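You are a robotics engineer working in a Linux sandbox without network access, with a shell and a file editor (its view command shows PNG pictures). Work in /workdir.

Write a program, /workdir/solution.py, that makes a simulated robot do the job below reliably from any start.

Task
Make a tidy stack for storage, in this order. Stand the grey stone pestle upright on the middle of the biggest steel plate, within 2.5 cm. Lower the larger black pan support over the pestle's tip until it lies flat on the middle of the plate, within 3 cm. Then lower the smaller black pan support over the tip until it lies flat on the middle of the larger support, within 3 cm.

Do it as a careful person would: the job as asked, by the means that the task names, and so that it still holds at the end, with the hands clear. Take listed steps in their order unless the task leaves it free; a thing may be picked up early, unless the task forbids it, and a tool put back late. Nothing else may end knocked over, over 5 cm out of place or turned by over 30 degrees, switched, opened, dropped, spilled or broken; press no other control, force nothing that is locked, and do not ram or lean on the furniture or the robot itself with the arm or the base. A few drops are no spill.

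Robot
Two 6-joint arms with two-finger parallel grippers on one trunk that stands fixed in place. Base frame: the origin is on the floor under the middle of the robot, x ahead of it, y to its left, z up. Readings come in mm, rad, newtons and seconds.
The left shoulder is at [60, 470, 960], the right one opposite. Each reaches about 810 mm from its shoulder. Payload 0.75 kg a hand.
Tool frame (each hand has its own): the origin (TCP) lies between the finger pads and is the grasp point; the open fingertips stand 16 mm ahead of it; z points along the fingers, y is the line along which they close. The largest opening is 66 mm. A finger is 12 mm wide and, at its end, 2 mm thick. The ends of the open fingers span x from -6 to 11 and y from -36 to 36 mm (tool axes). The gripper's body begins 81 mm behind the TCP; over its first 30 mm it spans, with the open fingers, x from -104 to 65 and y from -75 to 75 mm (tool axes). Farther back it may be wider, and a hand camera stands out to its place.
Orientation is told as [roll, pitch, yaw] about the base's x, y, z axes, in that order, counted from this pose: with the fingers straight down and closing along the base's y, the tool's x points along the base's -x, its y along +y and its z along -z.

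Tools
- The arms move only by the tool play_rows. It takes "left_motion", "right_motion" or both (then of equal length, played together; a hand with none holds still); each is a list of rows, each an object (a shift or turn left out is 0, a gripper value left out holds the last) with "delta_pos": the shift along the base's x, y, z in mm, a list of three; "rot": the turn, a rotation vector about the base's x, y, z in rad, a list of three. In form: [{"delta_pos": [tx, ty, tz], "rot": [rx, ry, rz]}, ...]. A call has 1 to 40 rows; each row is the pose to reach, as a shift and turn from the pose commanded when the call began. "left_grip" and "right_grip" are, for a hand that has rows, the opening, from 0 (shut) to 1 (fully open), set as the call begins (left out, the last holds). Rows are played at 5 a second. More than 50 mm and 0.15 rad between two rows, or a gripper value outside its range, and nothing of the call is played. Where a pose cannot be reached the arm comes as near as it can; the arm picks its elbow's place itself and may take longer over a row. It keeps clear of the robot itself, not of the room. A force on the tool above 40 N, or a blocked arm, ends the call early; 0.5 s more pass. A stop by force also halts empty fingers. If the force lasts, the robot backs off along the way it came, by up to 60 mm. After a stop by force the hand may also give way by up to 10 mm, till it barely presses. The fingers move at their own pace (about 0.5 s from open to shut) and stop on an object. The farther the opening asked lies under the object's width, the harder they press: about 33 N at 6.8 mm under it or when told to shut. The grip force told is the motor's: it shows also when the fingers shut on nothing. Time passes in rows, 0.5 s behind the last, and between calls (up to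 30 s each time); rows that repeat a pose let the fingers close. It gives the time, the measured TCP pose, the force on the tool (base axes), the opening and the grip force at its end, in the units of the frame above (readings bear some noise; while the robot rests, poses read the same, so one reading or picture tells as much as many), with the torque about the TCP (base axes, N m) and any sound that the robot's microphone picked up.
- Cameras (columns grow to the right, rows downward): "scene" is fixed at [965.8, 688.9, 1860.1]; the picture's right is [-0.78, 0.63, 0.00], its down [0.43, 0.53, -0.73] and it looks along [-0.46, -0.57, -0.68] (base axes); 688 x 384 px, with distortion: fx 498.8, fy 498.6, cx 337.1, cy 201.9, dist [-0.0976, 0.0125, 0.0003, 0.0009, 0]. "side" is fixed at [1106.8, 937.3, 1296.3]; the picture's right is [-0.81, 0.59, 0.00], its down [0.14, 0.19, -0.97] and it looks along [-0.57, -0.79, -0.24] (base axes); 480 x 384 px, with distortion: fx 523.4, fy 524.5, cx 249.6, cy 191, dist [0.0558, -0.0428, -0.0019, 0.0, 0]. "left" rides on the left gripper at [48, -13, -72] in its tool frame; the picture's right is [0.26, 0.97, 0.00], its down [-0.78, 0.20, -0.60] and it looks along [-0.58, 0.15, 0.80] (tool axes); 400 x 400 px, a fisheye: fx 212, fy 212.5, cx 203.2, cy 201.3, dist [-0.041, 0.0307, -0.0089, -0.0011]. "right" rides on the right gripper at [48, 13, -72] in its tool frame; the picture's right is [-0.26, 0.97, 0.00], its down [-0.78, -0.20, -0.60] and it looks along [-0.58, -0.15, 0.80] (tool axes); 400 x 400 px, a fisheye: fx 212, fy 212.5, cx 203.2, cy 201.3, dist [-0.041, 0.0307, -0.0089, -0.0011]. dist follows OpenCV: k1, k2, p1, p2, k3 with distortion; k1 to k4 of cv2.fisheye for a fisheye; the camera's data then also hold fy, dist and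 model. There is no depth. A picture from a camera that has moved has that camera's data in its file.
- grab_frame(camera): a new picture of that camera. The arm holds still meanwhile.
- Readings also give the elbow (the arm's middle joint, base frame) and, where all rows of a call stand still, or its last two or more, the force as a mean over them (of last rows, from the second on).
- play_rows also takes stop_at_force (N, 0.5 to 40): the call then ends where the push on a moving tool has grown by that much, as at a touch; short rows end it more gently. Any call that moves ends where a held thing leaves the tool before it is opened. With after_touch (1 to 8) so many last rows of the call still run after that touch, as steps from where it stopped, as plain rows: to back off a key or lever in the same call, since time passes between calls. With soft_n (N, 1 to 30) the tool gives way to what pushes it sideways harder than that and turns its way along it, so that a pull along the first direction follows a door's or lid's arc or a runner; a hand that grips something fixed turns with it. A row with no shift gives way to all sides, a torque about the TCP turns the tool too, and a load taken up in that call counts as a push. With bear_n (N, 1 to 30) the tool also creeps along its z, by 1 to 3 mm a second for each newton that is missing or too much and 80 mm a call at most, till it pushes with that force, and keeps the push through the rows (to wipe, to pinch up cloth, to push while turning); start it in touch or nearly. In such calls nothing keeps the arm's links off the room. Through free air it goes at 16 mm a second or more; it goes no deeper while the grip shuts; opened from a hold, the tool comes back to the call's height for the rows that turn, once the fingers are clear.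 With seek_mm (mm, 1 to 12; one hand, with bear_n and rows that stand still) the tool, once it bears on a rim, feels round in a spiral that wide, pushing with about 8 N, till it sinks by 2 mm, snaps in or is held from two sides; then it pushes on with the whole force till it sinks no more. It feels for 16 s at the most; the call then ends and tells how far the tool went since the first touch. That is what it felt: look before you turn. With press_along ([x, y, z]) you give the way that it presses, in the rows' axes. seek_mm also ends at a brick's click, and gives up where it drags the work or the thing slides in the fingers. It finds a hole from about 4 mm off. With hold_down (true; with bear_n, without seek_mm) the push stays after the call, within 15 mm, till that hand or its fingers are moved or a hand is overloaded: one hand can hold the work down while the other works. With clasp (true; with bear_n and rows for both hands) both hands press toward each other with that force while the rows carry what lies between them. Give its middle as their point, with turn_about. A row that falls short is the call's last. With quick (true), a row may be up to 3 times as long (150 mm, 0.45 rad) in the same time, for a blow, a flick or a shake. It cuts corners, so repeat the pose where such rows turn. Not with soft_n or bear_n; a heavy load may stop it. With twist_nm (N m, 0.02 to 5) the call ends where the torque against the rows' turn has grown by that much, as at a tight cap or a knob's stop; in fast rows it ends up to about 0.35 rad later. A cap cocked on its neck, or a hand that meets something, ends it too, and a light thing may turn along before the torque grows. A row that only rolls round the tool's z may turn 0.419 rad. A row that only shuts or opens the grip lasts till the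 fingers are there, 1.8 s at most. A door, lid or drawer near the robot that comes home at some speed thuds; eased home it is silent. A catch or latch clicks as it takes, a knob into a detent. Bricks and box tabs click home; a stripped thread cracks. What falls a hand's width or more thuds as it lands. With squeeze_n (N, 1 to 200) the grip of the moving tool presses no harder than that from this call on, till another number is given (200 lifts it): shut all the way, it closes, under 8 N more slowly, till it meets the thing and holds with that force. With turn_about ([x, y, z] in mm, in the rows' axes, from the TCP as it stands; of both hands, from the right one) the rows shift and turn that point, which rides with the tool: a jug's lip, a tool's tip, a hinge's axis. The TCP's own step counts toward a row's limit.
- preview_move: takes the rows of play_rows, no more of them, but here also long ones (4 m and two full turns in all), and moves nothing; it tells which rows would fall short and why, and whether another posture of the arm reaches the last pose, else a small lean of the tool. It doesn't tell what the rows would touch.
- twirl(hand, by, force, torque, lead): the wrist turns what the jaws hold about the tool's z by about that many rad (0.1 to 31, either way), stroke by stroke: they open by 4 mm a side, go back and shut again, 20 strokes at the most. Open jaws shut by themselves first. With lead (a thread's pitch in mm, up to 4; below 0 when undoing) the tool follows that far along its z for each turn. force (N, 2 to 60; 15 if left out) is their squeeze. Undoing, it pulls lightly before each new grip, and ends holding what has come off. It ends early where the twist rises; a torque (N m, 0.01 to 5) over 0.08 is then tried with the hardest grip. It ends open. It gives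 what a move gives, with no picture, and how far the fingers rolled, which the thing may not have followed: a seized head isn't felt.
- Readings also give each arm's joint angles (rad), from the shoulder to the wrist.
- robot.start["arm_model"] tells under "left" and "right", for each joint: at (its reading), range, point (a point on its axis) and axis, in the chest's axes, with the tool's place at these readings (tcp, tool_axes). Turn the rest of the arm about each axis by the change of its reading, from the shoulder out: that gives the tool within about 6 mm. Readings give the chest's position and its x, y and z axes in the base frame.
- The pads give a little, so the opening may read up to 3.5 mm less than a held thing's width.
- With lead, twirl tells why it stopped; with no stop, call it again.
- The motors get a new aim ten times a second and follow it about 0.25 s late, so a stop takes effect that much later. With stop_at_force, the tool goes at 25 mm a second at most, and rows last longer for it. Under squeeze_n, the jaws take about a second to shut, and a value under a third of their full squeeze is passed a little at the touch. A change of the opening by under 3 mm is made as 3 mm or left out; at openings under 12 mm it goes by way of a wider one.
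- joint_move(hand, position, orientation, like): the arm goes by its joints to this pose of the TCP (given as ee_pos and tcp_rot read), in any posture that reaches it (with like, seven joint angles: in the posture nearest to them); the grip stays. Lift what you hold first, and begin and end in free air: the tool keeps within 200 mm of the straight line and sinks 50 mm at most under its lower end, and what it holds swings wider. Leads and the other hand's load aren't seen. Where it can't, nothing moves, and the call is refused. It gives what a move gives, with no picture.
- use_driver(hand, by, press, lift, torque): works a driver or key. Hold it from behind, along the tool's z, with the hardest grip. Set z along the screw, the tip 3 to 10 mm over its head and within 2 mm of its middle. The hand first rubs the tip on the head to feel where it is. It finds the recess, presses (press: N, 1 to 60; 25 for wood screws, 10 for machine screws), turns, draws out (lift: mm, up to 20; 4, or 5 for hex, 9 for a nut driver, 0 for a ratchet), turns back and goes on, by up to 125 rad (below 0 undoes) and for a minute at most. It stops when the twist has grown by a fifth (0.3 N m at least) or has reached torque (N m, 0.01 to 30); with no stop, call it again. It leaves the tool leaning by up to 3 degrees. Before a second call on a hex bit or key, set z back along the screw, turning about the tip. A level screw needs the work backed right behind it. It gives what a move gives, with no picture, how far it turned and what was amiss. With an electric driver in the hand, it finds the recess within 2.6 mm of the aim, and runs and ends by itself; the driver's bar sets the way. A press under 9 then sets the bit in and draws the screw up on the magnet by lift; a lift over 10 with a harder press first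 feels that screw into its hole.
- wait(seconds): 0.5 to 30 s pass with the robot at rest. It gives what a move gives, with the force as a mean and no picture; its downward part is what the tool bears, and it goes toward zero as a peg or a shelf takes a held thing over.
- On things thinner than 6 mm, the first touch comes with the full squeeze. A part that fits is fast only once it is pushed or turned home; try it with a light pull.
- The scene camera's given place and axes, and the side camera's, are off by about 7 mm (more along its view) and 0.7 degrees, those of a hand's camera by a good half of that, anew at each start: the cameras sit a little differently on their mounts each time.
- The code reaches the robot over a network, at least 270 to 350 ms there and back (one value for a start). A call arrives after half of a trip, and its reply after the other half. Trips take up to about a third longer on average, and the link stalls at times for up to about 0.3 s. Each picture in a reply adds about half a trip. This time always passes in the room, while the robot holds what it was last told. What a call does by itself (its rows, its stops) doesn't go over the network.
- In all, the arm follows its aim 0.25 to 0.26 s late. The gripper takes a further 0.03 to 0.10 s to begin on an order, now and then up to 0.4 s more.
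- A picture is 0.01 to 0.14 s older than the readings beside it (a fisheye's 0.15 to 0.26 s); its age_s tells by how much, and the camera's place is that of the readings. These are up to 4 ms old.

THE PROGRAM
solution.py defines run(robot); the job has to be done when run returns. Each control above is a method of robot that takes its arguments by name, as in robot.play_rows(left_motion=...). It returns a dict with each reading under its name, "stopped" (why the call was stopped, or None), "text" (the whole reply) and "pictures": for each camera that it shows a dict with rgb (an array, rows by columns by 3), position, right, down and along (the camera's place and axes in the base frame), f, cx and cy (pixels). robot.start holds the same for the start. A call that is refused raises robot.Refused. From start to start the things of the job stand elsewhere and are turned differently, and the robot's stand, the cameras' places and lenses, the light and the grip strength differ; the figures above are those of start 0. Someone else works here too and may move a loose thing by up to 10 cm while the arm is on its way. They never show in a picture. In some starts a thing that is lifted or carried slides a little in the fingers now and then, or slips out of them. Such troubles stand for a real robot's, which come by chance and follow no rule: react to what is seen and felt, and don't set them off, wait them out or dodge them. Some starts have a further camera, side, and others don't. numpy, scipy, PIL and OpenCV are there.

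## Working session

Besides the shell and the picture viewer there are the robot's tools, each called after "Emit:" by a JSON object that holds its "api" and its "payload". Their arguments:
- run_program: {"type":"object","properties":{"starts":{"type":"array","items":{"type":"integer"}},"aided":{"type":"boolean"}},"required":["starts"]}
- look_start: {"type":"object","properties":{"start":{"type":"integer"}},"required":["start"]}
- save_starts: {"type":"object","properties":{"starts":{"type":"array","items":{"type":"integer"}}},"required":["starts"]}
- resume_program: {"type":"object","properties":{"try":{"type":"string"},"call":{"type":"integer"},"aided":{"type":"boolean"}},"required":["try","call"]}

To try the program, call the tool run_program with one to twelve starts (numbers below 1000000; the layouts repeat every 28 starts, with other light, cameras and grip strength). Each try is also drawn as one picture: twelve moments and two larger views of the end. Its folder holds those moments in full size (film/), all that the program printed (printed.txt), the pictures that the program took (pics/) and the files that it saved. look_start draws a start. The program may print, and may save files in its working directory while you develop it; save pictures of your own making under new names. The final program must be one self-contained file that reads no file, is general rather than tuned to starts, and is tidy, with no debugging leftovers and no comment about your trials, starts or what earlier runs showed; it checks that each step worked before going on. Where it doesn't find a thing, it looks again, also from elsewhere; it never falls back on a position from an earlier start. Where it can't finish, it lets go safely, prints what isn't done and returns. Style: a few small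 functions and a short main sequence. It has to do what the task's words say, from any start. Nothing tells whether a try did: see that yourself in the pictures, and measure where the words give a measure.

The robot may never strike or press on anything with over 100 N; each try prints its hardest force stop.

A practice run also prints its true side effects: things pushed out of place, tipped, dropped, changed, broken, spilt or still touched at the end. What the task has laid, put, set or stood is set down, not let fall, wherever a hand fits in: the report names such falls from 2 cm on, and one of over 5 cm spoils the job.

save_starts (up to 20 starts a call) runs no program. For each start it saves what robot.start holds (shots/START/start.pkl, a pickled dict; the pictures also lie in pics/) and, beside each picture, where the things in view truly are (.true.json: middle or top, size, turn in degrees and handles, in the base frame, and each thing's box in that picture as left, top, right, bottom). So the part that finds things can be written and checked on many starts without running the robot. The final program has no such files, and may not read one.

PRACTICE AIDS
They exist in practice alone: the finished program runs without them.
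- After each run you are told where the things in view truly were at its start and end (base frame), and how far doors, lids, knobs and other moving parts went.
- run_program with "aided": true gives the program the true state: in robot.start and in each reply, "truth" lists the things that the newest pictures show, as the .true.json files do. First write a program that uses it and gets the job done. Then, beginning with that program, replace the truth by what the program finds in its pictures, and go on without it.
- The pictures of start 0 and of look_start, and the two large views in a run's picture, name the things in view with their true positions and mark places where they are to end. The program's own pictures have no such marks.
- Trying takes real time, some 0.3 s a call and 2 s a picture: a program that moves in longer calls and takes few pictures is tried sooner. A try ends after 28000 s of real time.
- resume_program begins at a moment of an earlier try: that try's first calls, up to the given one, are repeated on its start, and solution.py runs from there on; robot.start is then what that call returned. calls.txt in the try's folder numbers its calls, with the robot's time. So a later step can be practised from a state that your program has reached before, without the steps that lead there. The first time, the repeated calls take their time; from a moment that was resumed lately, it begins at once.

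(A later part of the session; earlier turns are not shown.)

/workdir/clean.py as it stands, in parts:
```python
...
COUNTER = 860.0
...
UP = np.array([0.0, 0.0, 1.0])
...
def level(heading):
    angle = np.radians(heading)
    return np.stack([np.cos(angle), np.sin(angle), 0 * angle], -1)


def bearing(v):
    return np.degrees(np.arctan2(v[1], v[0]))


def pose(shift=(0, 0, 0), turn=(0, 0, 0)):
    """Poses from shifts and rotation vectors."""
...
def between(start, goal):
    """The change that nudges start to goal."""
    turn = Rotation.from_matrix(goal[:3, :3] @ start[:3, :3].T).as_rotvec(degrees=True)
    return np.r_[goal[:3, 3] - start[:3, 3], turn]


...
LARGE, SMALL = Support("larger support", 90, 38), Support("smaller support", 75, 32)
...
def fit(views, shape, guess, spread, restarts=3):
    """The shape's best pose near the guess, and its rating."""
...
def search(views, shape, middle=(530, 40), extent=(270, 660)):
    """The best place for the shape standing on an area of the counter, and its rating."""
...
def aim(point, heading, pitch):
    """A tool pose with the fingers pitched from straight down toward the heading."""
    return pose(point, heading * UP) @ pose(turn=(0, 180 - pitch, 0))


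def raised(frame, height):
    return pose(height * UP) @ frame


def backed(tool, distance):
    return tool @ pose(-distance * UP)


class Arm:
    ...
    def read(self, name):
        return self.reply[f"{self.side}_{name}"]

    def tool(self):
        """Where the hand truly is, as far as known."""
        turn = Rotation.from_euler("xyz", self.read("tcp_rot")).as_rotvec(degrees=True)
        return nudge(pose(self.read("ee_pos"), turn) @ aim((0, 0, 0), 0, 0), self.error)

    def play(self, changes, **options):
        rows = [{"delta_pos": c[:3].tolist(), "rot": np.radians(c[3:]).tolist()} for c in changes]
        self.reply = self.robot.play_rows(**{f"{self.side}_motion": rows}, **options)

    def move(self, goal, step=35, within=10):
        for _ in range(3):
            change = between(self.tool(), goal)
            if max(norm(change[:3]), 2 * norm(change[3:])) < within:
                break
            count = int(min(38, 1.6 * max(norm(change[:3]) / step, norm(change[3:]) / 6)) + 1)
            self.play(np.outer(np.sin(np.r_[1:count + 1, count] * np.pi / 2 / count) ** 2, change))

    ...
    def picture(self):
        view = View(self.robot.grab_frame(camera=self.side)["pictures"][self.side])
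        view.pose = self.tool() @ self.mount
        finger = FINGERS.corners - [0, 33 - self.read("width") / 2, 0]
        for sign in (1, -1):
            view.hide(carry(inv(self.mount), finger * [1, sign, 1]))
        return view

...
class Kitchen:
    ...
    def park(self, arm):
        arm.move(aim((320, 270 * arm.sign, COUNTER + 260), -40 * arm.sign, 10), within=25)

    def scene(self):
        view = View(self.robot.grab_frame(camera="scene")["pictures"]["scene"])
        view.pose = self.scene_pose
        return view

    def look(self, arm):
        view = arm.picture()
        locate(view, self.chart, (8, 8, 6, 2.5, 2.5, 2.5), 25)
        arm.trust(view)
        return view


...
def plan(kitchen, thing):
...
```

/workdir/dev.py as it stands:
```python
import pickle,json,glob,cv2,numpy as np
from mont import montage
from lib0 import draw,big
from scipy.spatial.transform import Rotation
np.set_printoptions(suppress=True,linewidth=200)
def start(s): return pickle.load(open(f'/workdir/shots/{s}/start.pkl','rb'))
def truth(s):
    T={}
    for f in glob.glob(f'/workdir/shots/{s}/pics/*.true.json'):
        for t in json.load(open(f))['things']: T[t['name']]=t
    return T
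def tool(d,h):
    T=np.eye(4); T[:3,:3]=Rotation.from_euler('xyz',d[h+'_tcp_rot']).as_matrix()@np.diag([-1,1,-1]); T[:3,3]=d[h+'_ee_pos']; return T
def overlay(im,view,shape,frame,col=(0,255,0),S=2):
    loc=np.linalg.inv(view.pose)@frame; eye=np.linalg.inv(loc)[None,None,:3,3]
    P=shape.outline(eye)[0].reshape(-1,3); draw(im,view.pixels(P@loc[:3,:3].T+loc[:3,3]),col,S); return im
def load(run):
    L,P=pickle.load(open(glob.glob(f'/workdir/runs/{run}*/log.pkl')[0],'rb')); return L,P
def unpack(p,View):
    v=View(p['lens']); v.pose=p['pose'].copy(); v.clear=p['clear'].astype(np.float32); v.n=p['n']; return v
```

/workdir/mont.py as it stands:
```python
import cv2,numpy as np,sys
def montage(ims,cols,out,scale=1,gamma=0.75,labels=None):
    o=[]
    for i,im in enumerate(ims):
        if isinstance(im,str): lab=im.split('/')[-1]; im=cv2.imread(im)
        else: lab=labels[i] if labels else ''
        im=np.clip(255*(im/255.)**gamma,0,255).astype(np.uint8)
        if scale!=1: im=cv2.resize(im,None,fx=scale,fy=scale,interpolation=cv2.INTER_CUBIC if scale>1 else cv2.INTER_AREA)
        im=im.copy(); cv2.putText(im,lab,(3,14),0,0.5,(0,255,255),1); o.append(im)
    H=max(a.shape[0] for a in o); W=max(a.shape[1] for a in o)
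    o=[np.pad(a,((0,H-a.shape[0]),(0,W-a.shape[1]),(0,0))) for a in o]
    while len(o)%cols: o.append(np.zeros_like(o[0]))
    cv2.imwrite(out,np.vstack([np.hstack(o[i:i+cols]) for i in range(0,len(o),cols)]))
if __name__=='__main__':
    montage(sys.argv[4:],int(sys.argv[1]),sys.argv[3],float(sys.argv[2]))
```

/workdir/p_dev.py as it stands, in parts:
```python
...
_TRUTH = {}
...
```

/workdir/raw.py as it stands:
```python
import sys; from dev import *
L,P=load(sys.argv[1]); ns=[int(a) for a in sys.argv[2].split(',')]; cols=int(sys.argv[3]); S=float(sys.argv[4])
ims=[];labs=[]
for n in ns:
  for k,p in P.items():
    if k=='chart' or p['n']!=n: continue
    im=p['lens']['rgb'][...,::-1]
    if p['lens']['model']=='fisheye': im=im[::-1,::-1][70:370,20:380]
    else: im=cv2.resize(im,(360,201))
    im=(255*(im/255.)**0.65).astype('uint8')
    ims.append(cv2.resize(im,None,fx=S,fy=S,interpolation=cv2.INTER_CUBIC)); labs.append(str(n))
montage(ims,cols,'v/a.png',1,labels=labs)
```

```bash
cd /workdir && python3 - <<'EOF'
from dev import *
L,P=load('011')
n=0
for e in L:
    if e[0]=='call' and 425<=e[1]<=431:
        print(e[1],e[2],[ (t['name'],t['centre'],t['tilt']) for t in e[4].get('truth') or [] if 'support' in t['name']], list(e[4].keys())[:0])
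print([k for k in L[-1][4].keys()])
print(L[-1][4]['text'][:1500])
EOF
ls -la --time-style=full-iso runs/011_start0 runs/010_start0 runs/009_start0 | cut -c30-; ls -la --time-style=full-iso runs/011_start0/pics | cut -c30- | sed -n '4,60p' | awk '{print $3,$5}' | tr '\n' ' '
```

```text
425 grab_frame [('middle pan support', [384.0, -336.0, 878.0], 0), ('near pan support', [465.0, 241.0, 878.0], 0)] []
426 play_rows [('middle pan support', [384.0, -336.0, 878.0], 0), ('near pan support', [463.0, 245.0, 879.0], 0)] []
427 play_rows [('middle pan support', [384.0, -336.0, 878.0], 0), ('near pan support', [468.0, 242.0, 906.0], 22)] []
428 grab_frame [('middle pan support', [384.0, -336.0, 878.0], 0), ('near pan support', [468.0, 242.0, 906.0], 22)] []
429 play_rows [('middle pan support', [384.0, -336.0, 878.0], 0), ('near pan support', [477.0, 246.0, 917.0], 34)] []
430 grab_frame [('middle pan support', [384.0, -336.0, 878.0], 0), ('near pan support', [477.0, 246.0, 917.0], 34)] []
431 play_rows [('middle pan support', [384.0, -336.0, 878.0], 0), ('near pan support', [473.0, 250.0, 878.0], 0)] []
['stopped', 'text', 'time_s', 'left_ee_pos', 'left_tcp_rot', 'left_contact_force', 'left_ft_torque', 'left_width', 'left_grasp_force', 'left_joint angles', 'left_elbow', 'right_ee_pos', 'right_tcp_rot', 'right_contact_force', 'right_ft_torque', 'right_width', 'right_grasp_force', 'right_joint angles', 'right_elbow', "left joints allow a turn about the tool's z of", 'chest position', 'chest axes', 'stops so far', 'truth']
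time_s: 758.4
left_ee_pos: [329.0, 276.8, 1142.4]
left_tcp_rot: [0.051, -0.204, -0.723]
left_contact_force: [-2.0, 2.8, -9.9]
left_ft_torque: [-0.32, -0.3, -0.06]
left_width: 30.1
left_grasp_force: 0.0
left_joint angles: [0.642, -0.199, 0.0, 1.529, -0.033, 1.606, -0.08]
left_elbow: [59.0, 471.1, 1266.0]
right_ee_pos: [324.4, -339.8, 1031.9]
right_tcp_rot: [-0.044, -0.557, 0.464]
right_contact_force: [-0.4, 0.0, 0.0]
right_ft_torque: [-0.01, 0.01, -0.02]
right_width: 30.1
right_grasp_force: 0.0
right_joint angles: [0.499, -0.553, 0.0, 2.276, 3.06, -0.867, -3.06]
right_elbow: [-33.9, -520.9, 1247.1]
left joints allow a turn about the tool's z of: [2.967, -3.142]
chest position: [0.1, -0.1, 960.1]
chest axes: [[1.0, 0.0, 0.0], [0.0, 1.0, 0.0], [0.0, 0.0, 1.0]]
stops so far: 3, the hardest at 40 N


 4096 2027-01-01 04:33:12.146674618 +0000 .
 4096 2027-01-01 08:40:28.799216886 +0000 ..
 7880 1970-01-01 00:00:00.000000000 +0000 calls.txt
 4096 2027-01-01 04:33:12.106674616 +0000 film
67151 1970-01-01 00:00:00.000000000 +0000 film.png
38721 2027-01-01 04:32:06.458672217 +0000 log.pkl
 4096 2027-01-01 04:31:55.428827248 +0000 pics
58167 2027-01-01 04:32:06.435686652 +0000 printed.txt
27503 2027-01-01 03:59:39.270049862 +0000 solution.py



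 4096 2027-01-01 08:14:25.115159734 +0000 .
 4096 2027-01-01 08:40:28.799216886 +0000 ..
 5760 1970-01-01 00:00:00.000000000 +0000 calls.txt
 4096 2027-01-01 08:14:25.011159730 +0000 film
40740 1970-01-01 00:00:00.000000000 +0000 film.png
31016 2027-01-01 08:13:15.667157196 +0000 log.pkl
12288 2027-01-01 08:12:18.982460303 +0000 pics
47725 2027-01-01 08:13:15.591837449 +0000 printed.txt
28700 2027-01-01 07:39:35.893257882 +0000 solution.py



 4096 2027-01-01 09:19:04.771301533 +0000 .
 4096 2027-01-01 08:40:28.799216886 +0000 ..
 9571 1970-01-01 00:00:00.000000000 +0000 calls.txt
 4096 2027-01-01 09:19:04.731301531 +0000 film
78316 1970-01-01 00:00:00.000000000 +0000 film.png
50658 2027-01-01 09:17:35.155298257 +0000 log.pkl
12288 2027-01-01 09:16:13.156270648 +0000 pics
79130 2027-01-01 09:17:35.081627895 +0000 printed.txt
29207 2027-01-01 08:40:28.803622131 +0000 solution.py
00:00:00.000000000 000_left.json 00:00:00.000000000 000_left.png 00:00:00.000000000 000_right.json 00:00:00.000000000 000_right.png 00:00:00.000000000 000_scene.json 00:00:00.000000000 000_scene.png 00:00:00.000000000 000_side.json 00:00:00.000000000 000_side.png 00:00:00.000000000 004_scene.json 00:00:00.000000000 004_scene.png 00:00:00.000000000 005_left.json 00:00:00.000000000 005_left.png 00:00:00.000000000 006_right.json 00:00:00.000000000 006_right.png 00:00:00.000000000 010_right.json 00:00:00.000000000 010_right.png 00:00:00.000000000 012_right.json 00:00:00.000000000 012_right.png 00:00:00.000000000 016_right.json 00:00:00.000000000 016_right.png 00:00:00.000000000 020_right.json 00:00:00.000000000 020_right.png 00:00:00.000000000 024_right.json 00:00:00.000000000 024_right.png 00:00:00.000000000 026_right.json 00:00:00.000000000 026_right.png 00:00:00.000000000 035_right.json 00:00:00.000000000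 035_right.png 00:00:00.000000000 037_right.json 00:00:00.000000000 037_right.png 00:00:00.000000000 040_right.json 00:00:00.000000000 040_right.png 00:00:00.000000000 043_right.json 00:00:00.000000000 043_right.png 00:00:00.000000000 048_right.json 00:00:00.000000000 048_right.png 00:00:00.000000000 051_right.json 00:00:00.000000000 051_right.png 00:00:00.000000000 056_right.json 00:00:00.000000000 056_right.png 00:00:00.000000000 059_right.json 00:00:00.000000000 059_right.png 00:00:00.000000000 062_right.json 00:00:00.000000000 062_right.png 00:00:00.000000000 066_right.json 00:00:00.000000000 066_right.png 00:00:00.000000000 071_right.json 00:00:00.000000000 071_right.png 00:00:00.000000000 073_right.json 00:00:00.000000000 073_right.png 00:00:00.000000000 079_right.json 00:00:00.000000000 079_right.png 00:00:00.000000000 082_right.json 00:00:00.000000000 082_right.png 00:00:00.000000000 086_right.json 00:00:00.000000000 086_right.png 00:00:00.000000000 089_right.json 
```

```bash
cd /workdir && cat > x4.py <<'EOF'


def track(k, arm, thing):
    view, old = k.look(arm), k.places[thing]
    frame, rating = fit([view], thing, old, (4, 4, 0.5, 0, 0, 4))
    if rating < 0.17:
        frame, rating = search([view, k.scene()], thing, old[:2, 3], (130, 130))
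        turns = frame @ pose(turn=np.outer([0, 90, 180, 270], UP))
        frame = min(turns, key=lambda f: norm(between(old, f)[3:]))
    k.places[thing] = frame
    return norm(between(old, frame)[:3])


def true_frame(thing):
    t = _TRUTH[thing.name][0]
    return pose((*t['centre'][:2], COUNTER), t['yaw'] * UP)


def run(robot):
    k = Kitchen(robot)
    V = [(48, 2.5, 62, 200), (48, -2, 62, 200), (55, 2.5, 62, 200), (55, -2, 62, 200), (62, 2.5, 62, 200), (62, -2, 62, 200), (70, 2.5, 62, 200), (70, -2, 62, 200), (55, 0, 62, 23), (62, 0, 62, 23), (55, 0, 62, 17), (55, 0, 67, 200)]
    for thing, variants in ((LARGE, V), (SMALL, [(42, 0, 62, 200), (50, 0, 62, 200), (57, 0, 62, 200), (46, 0, 62, 20)])):
        places = k.places
        arm, grip, end = plan(k, thing)
        heading = round(bearing(grip[:3, 2]))
        def make(r, xc, pitch, n): return aim(32 * UP - r * level(heading), heading, pitch) @ pose((-xc, 0, -5))
        while True:
            arm.move(raised(backed(places[thing] @ make(*variants[0]), 60), 70))
            if track(k, arm, thing) < 10: break
        arm.grip(0.6)
        arm.move(raised(backed(places[thing] @ make(*variants[0]), 25), 25), 20, 5)
        track(k, arm, thing)
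        link = inv(true_frame(thing)) @ places[thing]
        home = places[thing]
        for a in variants:
            grip = make(*a)
            place = true_frame(thing) @ link
            if norm(between(arm.tool(), place @ grip)[:3]) > 12: arm.move(raised(place @ grip, 25), 20, 8)
            arm.move(place @ grip, 15, 2)
            got = (inv(arm.tool()) @ place @ np.r_[32 * UP - a[0] * level(heading), 1])[:3]
            arm.play(np.zeros((4 if a[3] == 200 else 7, 6)), **{arm.side + '_grip': 0}, squeeze_n=a[3])
            low = arm.tool(); w = arm.read('width')
            arm.move(raised(low, 115), 25, 40)
            t1 = _TRUTH[thing.name][0]
            arm.play(np.outer([10, 35, 45, 20, 5, 0, 0], [-0.3, 0.7, 1, 0, 0, 0]))
            t = _TRUTH[thing.name][0]
            print('RESULT', thing.name, a, 'got', got, 'F', arm.read('grasp_force'), 'tilt', t1['tilt'], t['tilt'], 'foot', t['foot_top_z'], 'w', w, arm.read('width'))
            if a in (V[3], V[5], V[7]): arm.picture()
            if arm.read('width') > 3: arm.move(raised(home @ inv(place) @ low, 1), 20, 5)
            arm.play(np.zeros((3, 6)), **{arm.side + '_grip': 0.6}, squeeze_n=200)
            print('   after', _TRUTH[thing.name][0]['centre'], _TRUTH[thing.name][0]['yaw'])
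        arm.move(raised(backed(arm.tool(), 40), 60), 30, 40)
        k.park(arm)
EOF
cat clean.py x4.py p_dev.py > solution.py; python3 -c "import solution"
```

```text
(no output)
```

Emit:
{"api": "run_program", "payload": {"starts": [0], "aided": true}}

```text
start 0: the program ran to its end; ended at 292 s after 134 calls; force stops 0; side effects: none; picture: runs/012_start0/film.png
truly, at the start (base frame, mm): stone pestle middle [392.0, 122.0, 936.0], turned -16.0 degrees; steel dinner plate middle [570.0, 10.0, 872.0], turned 90.0 degrees; middle pan support middle [425.0, -334.0, 878.0], turned -90.0 degrees; near pan support middle [461.0, 263.0, 878.0], turned 3.0 degrees; fourth top prep drawer middle [440.0, 165.0, 717.0], slid to 0.0 (shut 0.0, open 290.0); sweet lime half middle [635.0, 205.0, 878.0], turned -90.0 degrees
truly, at the end (base frame, mm): stone pestle middle [392.0, 122.0, 936.0], turned -16.0 degrees; steel dinner plate middle [570.0, 10.0, 872.0], turned 90.0 degrees; middle pan support middle [424.0, -333.0, 878.0], turned -90.0 degrees; near pan support middle [456.0, 265.0, 878.0], turned 3.0 degrees; mustard seed tumbler middle [600.0, -390.0, 895.0], turned -90.0 degrees; sweet lime half middle [635.0, 205.0, 878.0], turned -90.0 degrees; sweet lime half middle [645.0, 270.0, 878.0], turned -90.0 degrees; fruit plate middle [660.0, 235.0, 869.0], turned -90.0 degrees; spice box lid middle [700.0, -230.0, 932.0], turned -90.0 degrees; stone mortar middle [650.0, 490.0, 903.0], turned -90.0 degrees
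truly, parts that move: fourth top prep drawer slides from 0 (shut) to 290 (open) mm: 0 at the start, 0 to 0 on the way, 0 at the end; fifth top prep drawer slides from 0 (shut) to 290 (open) mm: 0 at the start, 0 to 0 on the way, 0 at the end; fifth middle prep drawer slides from 0 (shut) to 290 (open) mm: 0 at the start, 0 to 0 on the way, 0 at the end
7, -0.8, 8.0] w=39.9 gf=0.1 q=[   7.  131.   43. -156.]    
[122] t=262.1 left n=4 d=[0. 0. 0.] r=[0. 0. 0.] -> [409.7, 324.9, 897.4] F=[2.8, -2.3, 6.6] w=9.4 gf=33.0 q=[   7.  132.   43. -157.] {'left_grip': 0, 'squeeze_n': 200}   
[123] t=265.1 left n=9 d=[  0.   0. 115.] r=[0. 0. 0.] -> [407.3, 325.1, 1001.0] F=[1.4, -1.3, 3.6] w=0.0 gf=25.9 q=[   7.   92.   31. -109.]  stopped in row 9 (left hand): the held thing left the tool; the commanded pose is now the measured one  
[124] t=267.4 left n=7 d=[-0.  0.  0.] r=[0. 0. 0.] -> [406.8, 324.6, 1006.1] F=[2.3, 3.2, 5.3] w=0.0 gf=25.4 q=[   7.   91.   31. -107.]    
RESULT smaller support (57, 0, 62, 200) got [-0.8  0.2  4.4] F 25.4 tilt 0 0 foot [860.0, 897.0] w 9.4 0.0
[125] t=269.0 left n=3 d=[0. 0. 0.] r=[0. 0. 0.] -> [406.2, 324.5, 1005.4] F=[2.5, 2.8, 3.8] w=39.9 gf=0.0 q=[   7.   91.   31. -107.] {'left_grip': 0.6, 'squeeze_n': 200}   
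   after [411.0, 309.0, 878.0] 4.0
[126] t=271.7 left n=9 d=[-25.8  26.5 -81.7] r=[ 0.2 -1.4  2.1] -> [382.8, 350.8, 921.9] F=[3.6, -2.2, 7.8] w=39.9 gf=0.1 q=[   2.  122.   41. -148.]    
[127] t=273.3 left n=4 d=[ -2.4   0.2 -23.2] r=[-0.2 -0.  -0.1] -> [379.8, 351.2, 899.6] F=[3.0, -2.4, 7.6] w=39.9 gf=0.0 q=[   1.  128.   45. -156.]    
[128] t=276.6 left n=7 d=[0. 0. 0.] r=[0. 0. 0.] -> [379.5, 352.1, 897.9] F=[3.2, -2.7, 5.9] w=9.8 gf=20.4 q=[   1.  129.   45. -157.] {'left_grip': 0, 'squeeze_n': 20}   
[129] t=279.2 left n=9 d=[  0.   0. 115.] r=[0. 0. 0.] -> [376.8, 352.2, 997.8] F=[1.0, 2.3, -12.5] w=9.8 gf=20.0 q=[   1.   87.   34. -105.]    
[130] t=281.4 left n=7 d=[-0.  0.  0.] r=[0. 0. 0.] -> [378.6, 352.6, 1011.7] F=[-0.4, 3.6, 3.3] w=9.8 gf=20.7 q=[   1.   87.   34. -105.]    
RESULT smaller support (46, 0, 62, 20) got [0.5 0.2 5.9] F 20.7 tilt 33 32 foot [895.0, 1044.0] w 9.8 9.8
[131] t=284.7 left n=12 d=[  51.5  -45.8 -112.8] r=[-0.2  0.1 -0.8] -> [427.6, 308.6, 898.5] F=[-12.3, 4.9, 9.3] w=9.8 gf=20.2 q=[  11.  136.   39. -156.]    
[132] t=286.3 left n=3 d=[0. 0. 0.] r=[0. 0. 0.] -> [427.3, 307.4, 898.1] F=[-8.4, 4.3, 3.2] w=39.9 gf=0.1 q=[  11.  136.   39. -156.] {'left_grip': 0.6, 'squeeze_n': 200}   
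   after [456.0, 265.0, 878.0] 3.0
[133] t=288.4 left n=6 d=[-26.   23.8  78.9] r=[0. 0. 0.] -> [403.7, 328.2, 970.6] F=[7.3, -1.2, -5.7] w=39.9 gf=0.0 q=[   7.  106.   32. -124.]    
[134] t=292.2 left n=15 d=[-77.6 -46.4 154.5] r=[34.5 37.6  1.8] -> [325.7, 284.6, 1130.4] F=[-9.0, 7.5, -11.8] w=39.9 gf=0.0 q=[36. -1. 89. -3.]    
cpu 21.383832774
```

```bash
cd /workdir; grep "RESULT\|after" runs/012*/printed.txt | cut -c1-190
```

```text
RESULT larger support (48, 2.5, 62, 200) got [3.1 1.2 5.3] F 33.1 tilt 31 29 foot [895.0, 1058.0] w 9.8 9.8
   after [424.0, -334.0, 878.0] -90.0
RESULT larger support (48, -2, 62, 200) got [-2.4 -0.2  5.7] F 25.4 tilt 0 0 foot [860.0, 897.0] w 9.4 0.0
   after [406.0, -344.0, 878.0] -90.0
RESULT larger support (55, 2.5, 62, 200) got [ 1.7 -0.3  5.8] F 33.1 tilt 30 29 foot [890.0, 1054.0] w 9.8 9.8
   after [425.0, -335.0, 878.0] -91.0
RESULT larger support (55, -2, 62, 200) got [-0.9  0.5  5. ] F 25.7 tilt 0 0 foot [860.0, 897.0] w 9.4 0.0
   after [398.0, -347.0, 878.0] -94.0
RESULT larger support (62, 2.5, 62, 200) got [3.6 0.9 4.9] F 32.8 tilt 34 33 foot [875.0, 1053.0] w 9.8 9.8
   after [423.0, -333.0, 878.0] -91.0
RESULT larger support (62, -2, 62, 200) got [-0.5  0.3  4.7] F 33.1 tilt 28 27 foot [891.0, 1045.0] w 9.4 9.8
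   after [424.0, -335.0, 878.0] -90.0
RESULT larger support (70, 2.5, 62, 200) got [2.3 0.2 4.2] F 32.7 tilt 34 38 foot [857.0, 1052.0] w 9.8 9.8
   after [425.0, -332.0, 878.0] -90.0
RESULT larger support (70, -2, 62, 200) got [-1.   0.1  4.8] F 33.0 tilt 31 30 foot [881.0, 1045.0] w 9.4 9.8
   after [425.0, -332.0, 878.0] -90.0
RESULT larger support (55, 0, 62, 23) got [ 0.6 -0.3  5.2] F 20.0 tilt 27 26 foot [900.0, 1050.0] w 9.8 9.8
   after [424.0, -333.0, 878.0] -90.0
RESULT larger support (62, 0, 62, 23) got [-1.3 -0.9  4.2] F 21.4 tilt 29 28 foot [894.0, 1052.0] w 9.8 9.8
   after [424.0, -335.0, 878.0] -90.0
RESULT larger support (55, 0, 62, 17) got [-0.7  0.1  4.6] F 16.2 tilt 26 25 foot [900.0, 1048.0] w 9.8 9.8
   after [426.0, -334.0, 878.0] -90.0
RESULT larger support (55, 0, 67, 200) got [-0.4 -0.   4.9] F 32.7 tilt 20 19 foot [920.0, 1042.0] w 9.4 9.8
   after [424.0, -333.0, 878.0] -90.0
RESULT smaller support (42, 0, 62, 200) got [0.5 0.  4.1] F 33.2 tilt 3 1 foot [971.0, 1011.0] w 9.4 9.4
   after [459.0, 262.0, 878.0] 2.0
RESULT smaller support (50, 0, 62, 200) got [ 0.5 -1.4  5.3] F 25.7 tilt 0 0 foot [860.0, 897.0] w 9.4 0.0
   after [447.0, 274.0, 878.0] 2.0
RESULT smaller support (57, 0, 62, 200) got [-0.8  0.2  4.4] F 25.4 tilt 0 0 foot [860.0, 897.0] w 9.4 0.0
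   after [411.0, 309.0, 878.0] 4.0
RESULT smaller support (46, 0, 62, 20) got [0.5 0.2 5.9] F 20.7 tilt 33 32 foot [895.0, 1044.0] w 9.8 9.8
   after [456.0, 265.0, 878.0] 3.0
```

```bash
cd /workdir && grep -n -B2 "left the tool" runs/012*/printed.txt | cut -c1-230; python3 - <<'EOF'
from dev import *
L,P=load('012')
for e in L:
    if e[0]=='call' and e[4]['stopped']:
        print(e[1],[ (t['name'],t['centre'],t['tilt'],t['foot_top_z']) for t in e[4].get('truth') or [] if 'support' in t['name']], [l for l in e[4]['text'].split('\n') if ':' not in l[:28] or 'sound' in l or 'mic' in l][:3])
EOF
grep -c "left the tool" runs/00[4-9]*/printed.txt; python3 raw.py 012 $(grep -B1 RESULT runs/012*/printed.txt | grep -o "^\[[0-9]*" | tr -d '[' | awk '{printf "%d,", $1+1}')1 2 2.4
```

```text
30-[21] t=55.2 right n=2 d=[-1.   0.1 -2.1] r=[-0.3  0.1  0.1] -> [388.0, -364.5, 897.1] F=[2.9, -1.1, 6.7] w=39.5 gf=0.0 q=[  -7.  111.   51. -155.]    
31-[22] t=57.1 right n=4 d=[0. 0. 0.] r=[0. 0. 0.] -> [387.8, -364.6, 896.9] F=[1.8, -2.3, 5.4] w=9.4 gf=33.1 q=[  -7.  111.   51. -155.] {'right_grip': 0, 'squeeze_n': 200}   
32:[23] t=59.9 right n=9 d=[  0.   0. 115.] r=[0. 0. 0.] -> [385.8, -363.5, 994.7] F=[-0.9, 0.0, -1.3] w=0.0 gf=25.8 q=[  -6.   84.   46. -114.]  stopped in row 8 (right hand): the held thing left the tool; the commanded pose is n
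--
46-[33] t=80.6 right n=2 d=[-3.2 -0.3 -7.1] r=[-0.5  0.1 -0.2] -> [384.8, -369.3, 898.0] F=[3.3, -1.1, 6.9] w=39.5 gf=0.0 q=[  -8.  111.   51. -155.]    
47-[34] t=82.8 right n=4 d=[0. 0. 0.] r=[0. 0. 0.] -> [384.7, -369.2, 898.1] F=[2.6, 0.1, 7.2] w=9.4 gf=32.9 q=[  -8.  111.   51. -156.] {'right_grip': 0, 'squeeze_n': 200}   
48:[35] t=85.7 right n=9 d=[  0.   0. 115.] r=[0. 0. 0.] -> [381.8, -368.7, 1000.7] F=[0.6, -1.8, 1.4] w=0.0 gf=25.3 q=[  -8.   83.   47. -113.]  stopped in row 9 (right hand): the held thing left the tool; the commanded pose is n
--
147-[115] t=247.4 left n=2 d=[1.4 0.4 4.1] r=[ 0.1 -0.9  0.2] -> [427.5, 309.0, 899.3] F=[10.6, -0.6, -9.3] w=39.5 gf=0.1 q=[  10.  134.   41. -156.]    
148-[116] t=249.4 left n=4 d=[0. 0. 0.] r=[0. 0. 0.] -> [427.1, 309.6, 899.0] F=[10.4, -0.2, -2.8] w=9.4 gf=33.0 q=[  10.  135.   41. -156.] {'left_grip': 0, 'squeeze_n': 200}   
149:[117] t=252.1 left n=9 d=[  0.   0. 115.] r=[0. 0. 0.] -> [426.4, 308.8, 997.4] F=[-1.2, -2.4, 2.7] w=0.0 gf=25.9 q=[  10.  101.   28. -116.]  stopped in row 7 (left hand): the held thing left the tool; the commanded pose is n
--
155-[121] t=260.1 left n=4 d=[  0.4   0.7 -24.5] r=[-0.4  0.1 -0.1] -> [409.5, 324.6, 897.7] F=[2.7, -0.8, 8.0] w=39.9 gf=0.1 q=[   7.  131.   43. -156.]    
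156-[122] t=262.1 left n=4 d=[0. 0. 0.] r=[0. 0. 0.] -> [409.7, 324.9, 897.4] F=[2.8, -2.3, 6.6] w=9.4 gf=33.0 q=[   7.  132.   43. -157.] {'left_grip': 0, 'squeeze_n': 200}   
157:[123] t=265.1 left n=9 d=[  0.   0. 115.] r=[0. 0. 0.] -> [407.3, 325.1, 1001.0] F=[1.4, -1.3, 3.6] w=0.0 gf=25.9 q=[   7.   92.   31. -109.]  stopped in row 9 (left hand): the held thing left the tool; the commanded pose is n
23 [('middle pan support', [406.0, -344.0, 878.0], 0, [860.0, 897.0]), ('near pan support', [461.0, 263.0, 878.0], 0, [860.0, 897.0])] ["right joints allow a turn about the tool's z of: [5.061, -1.047]", 'stopped in row 8 (right hand): the held thing left the tool; the commanded pose is now the measured one']
35 [('middle pan support', [398.0, -347.0, 878.0], 0, [860.0, 897.0]), ('near pan support', [461.0, 263.0, 878.0], 0, [860.0, 897.0])] ["right joints allow a turn about the tool's z of: [4.887, -1.047]", 'stopped in row 9 (right hand): the held thing left the tool; the commanded pose is now the measured one']
117 [('middle pan support', [424.0, -333.0, 878.0], 0, [860.0, 897.0]), ('near pan support', [447.0, 274.0, 878.0], 0, [860.0, 897.0])] ["left joints allow a turn about the tool's z of: [1.047, -5.061]", 'stopped in row 7 (left hand): the held thing left the tool; the commanded pose is now the measured one']
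123 [('middle pan support', [424.0, -333.0, 878.0], 0, [860.0, 897.0]), ('near pan support', [411.0, 309.0, 878.0], 0, [860.0, 897.0])] ["left joints allow a turn about the tool's z of: [1.047, -4.887]", 'stopped in row 9 (left hand): the held thing left the tool; the commanded pose is now the measured one']
runs/004_start0/printed.txt:0
runs/005_start0/printed.txt:0
runs/006_start0/printed.txt:0
runs/007_start0/printed.txt:0
runs/008_start0/printed.txt:1
runs/009_start0/printed.txt:5Traceback (most recent call last):
  File "/workdir/raw.py", line 12, in <module>
    montage(ims,cols,'v/a.png',1,labels=labs)
    ~~~~~~~^^^^^^^^^^^^^^^^^^^^^^^^^^^^^^^^^^
  File "/workdir/mont.py", line 10, in montage
    H=max(a.shape[0] for a in o); W=max(a.shape[1] for a in o)
ValueError: max() iterable argument is empty
```

```bash
cd /workdir && ls runs/012_start0/pics | grep png; grep grab runs/012_start0/calls.txt
```

```text
000_left.png
000_right.png
000_scene.png
000_side.png
004_scene.png
005_left.png
006_right.png
010_right.png
015_right.png
049_right.png
067_right.png
083_right.png
127_left.png
130_left.png
3 7.5 s grab_frame
4 8.0 s grab_frame
5 8.5 s grab_frame
8 30.9 s grab_frame
12 37.6 s grab_frame
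37 88.3 s grab_frame
51 115.4 s grab_frame
64 140.8 s grab_frame
100 220.1 s grab_frame
103 225.7 s grab_frame
```

```bash
cd /workdir && grep -B1 "left the tool" runs/009*/printed.txt runs/008*/printed.txt | cut -c28-200; python3 - <<'EOF'
import cv2
from mont import montage
ims=[]
for n in ('067_right','083_right'):
    im=cv2.imread(f'runs/012_start0/pics/{n}.png')[::-1,::-1]
    im=(255*(im/255.)**0.6).astype('uint8')
    ims.append(cv2.resize(im,None,fx=2.3,fy=2.3,interpolation=cv2.INTER_CUBIC))
montage(ims,2,'v/a.png',1)
EOF
```

```text
-[149] t=284.3 right n=6 d=[ 0.  0. 45.] r=[0. 0. 0.] -> [389.6, -423.8, 933.4] F=[1.2, 1.8, -15.1] w=9.8 gf=16.6 q=[ -21.   79.   56. -130.]    
:[150] t=286.6 right n=7 d=[0. 0. 0.] r=[0. 0. 0.] -> [394.0, -419.8, 958.0] F=[-0.6, 1.5, -0.4] w=0.0 gf=14.0 q=[ -20.   78.   56. -127.]  stopped in row 5 (right hand): th

-[244] t=452.9 right n=7 d=[0. 0. 0.] r=[0. 0. 0.] -> [380.8, -433.3, 904.7] F=[-3.7, 1.6, 2.7] w=9.8 gf=20.2 q=[ -25.   79.   59. -142.] {'right_grip': 0, 'squeeze_n': 22} 
:[245] t=455.3 right n=6 d=[ 0.  0. 45.] r=[0. 0. 0.] -> [380.9, -434.5, 942.1] F=[-2.7, 2.8, 1.2] w=0.0 gf=21.9 q=[ -25.   73.   61. -129.]  stopped in row 6 (right hand): 

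-[278] t=513.6 right n=7 d=[0. 0. 0.] r=[0. 0. 0.] -> [377.1, -432.7, 898.3] F=[-2.5, 1.9, 2.9] w=9.8 gf=20.0 q=[-10.  39.  47. -94.] {'right_grip': 0, 'squeeze_n': 17}   
:[279] t=516.2 right n=6 d=[ 0.  0. 45.] r=[0. 0. 0.] -> [373.6, -433.0, 933.0] F=[-1.9, 1.5, -1.1] w=0.0 gf=14.2 q=[-10.  34.  55. -87.]  stopped in row 6 (right hand): the

-[302] t=555.5 right n=6 d=[ 0.  0. 45.] r=[0. 0. 0.] -> [363.9, -437.3, 931.4] F=[1.2, 0.9, -14.6] w=9.8 gf=28.3 q=[-12.  34.  56. -90.]    
:[303] t=557.4 right n=7 d=[0. 0. 0.] r=[0. 0. 0.] -> [366.2, -422.8, 963.9] F=[1.0, 1.4, 1.9] w=0.0 gf=25.4 q=[ -9.  32.  60. -83.]  stopped in row 4 (right hand): the held

-[313] t=573.3 right n=6 d=[ 0.  0. 45.] r=[0. 0. 0.] -> [353.4, -435.3, 932.4] F=[0.1, -0.7, -15.2] w=9.8 gf=33.0 q=[-12.  34.  57. -92.]    
:[314] t=575.5 right n=7 d=[0. 0. 0.] r=[0. 0. 0.] -> [357.1, -427.1, 958.2] F=[-0.2, 0.5, -1.3] w=0.0 gf=25.8 q=[-10.  34.  58. -88.]  stopped in row 5 (right hand): the he

-[89] t=183.1 right n=7 d=[0. 0. 0.] r=[0. 0. 0.] -> [387.9, -338.9, 886.2] F=[-0.7, -1.9, 5.2] w=9.8 gf=14.9 q=[  14.  110.   16. -127.] {'right_grip': 0, 'squeeze_n': 17} 
:[90] t=185.4 right n=6 d=[ 0.  0. 45.] r=[0. 0. 0.] -> [383.1, -341.2, 912.0] F=[0.2, -2.7, -0.5] w=0.0 gf=21.6 q=[ 14.  70.  15. -86.]  stopped in row 5 (right hand): the 
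```

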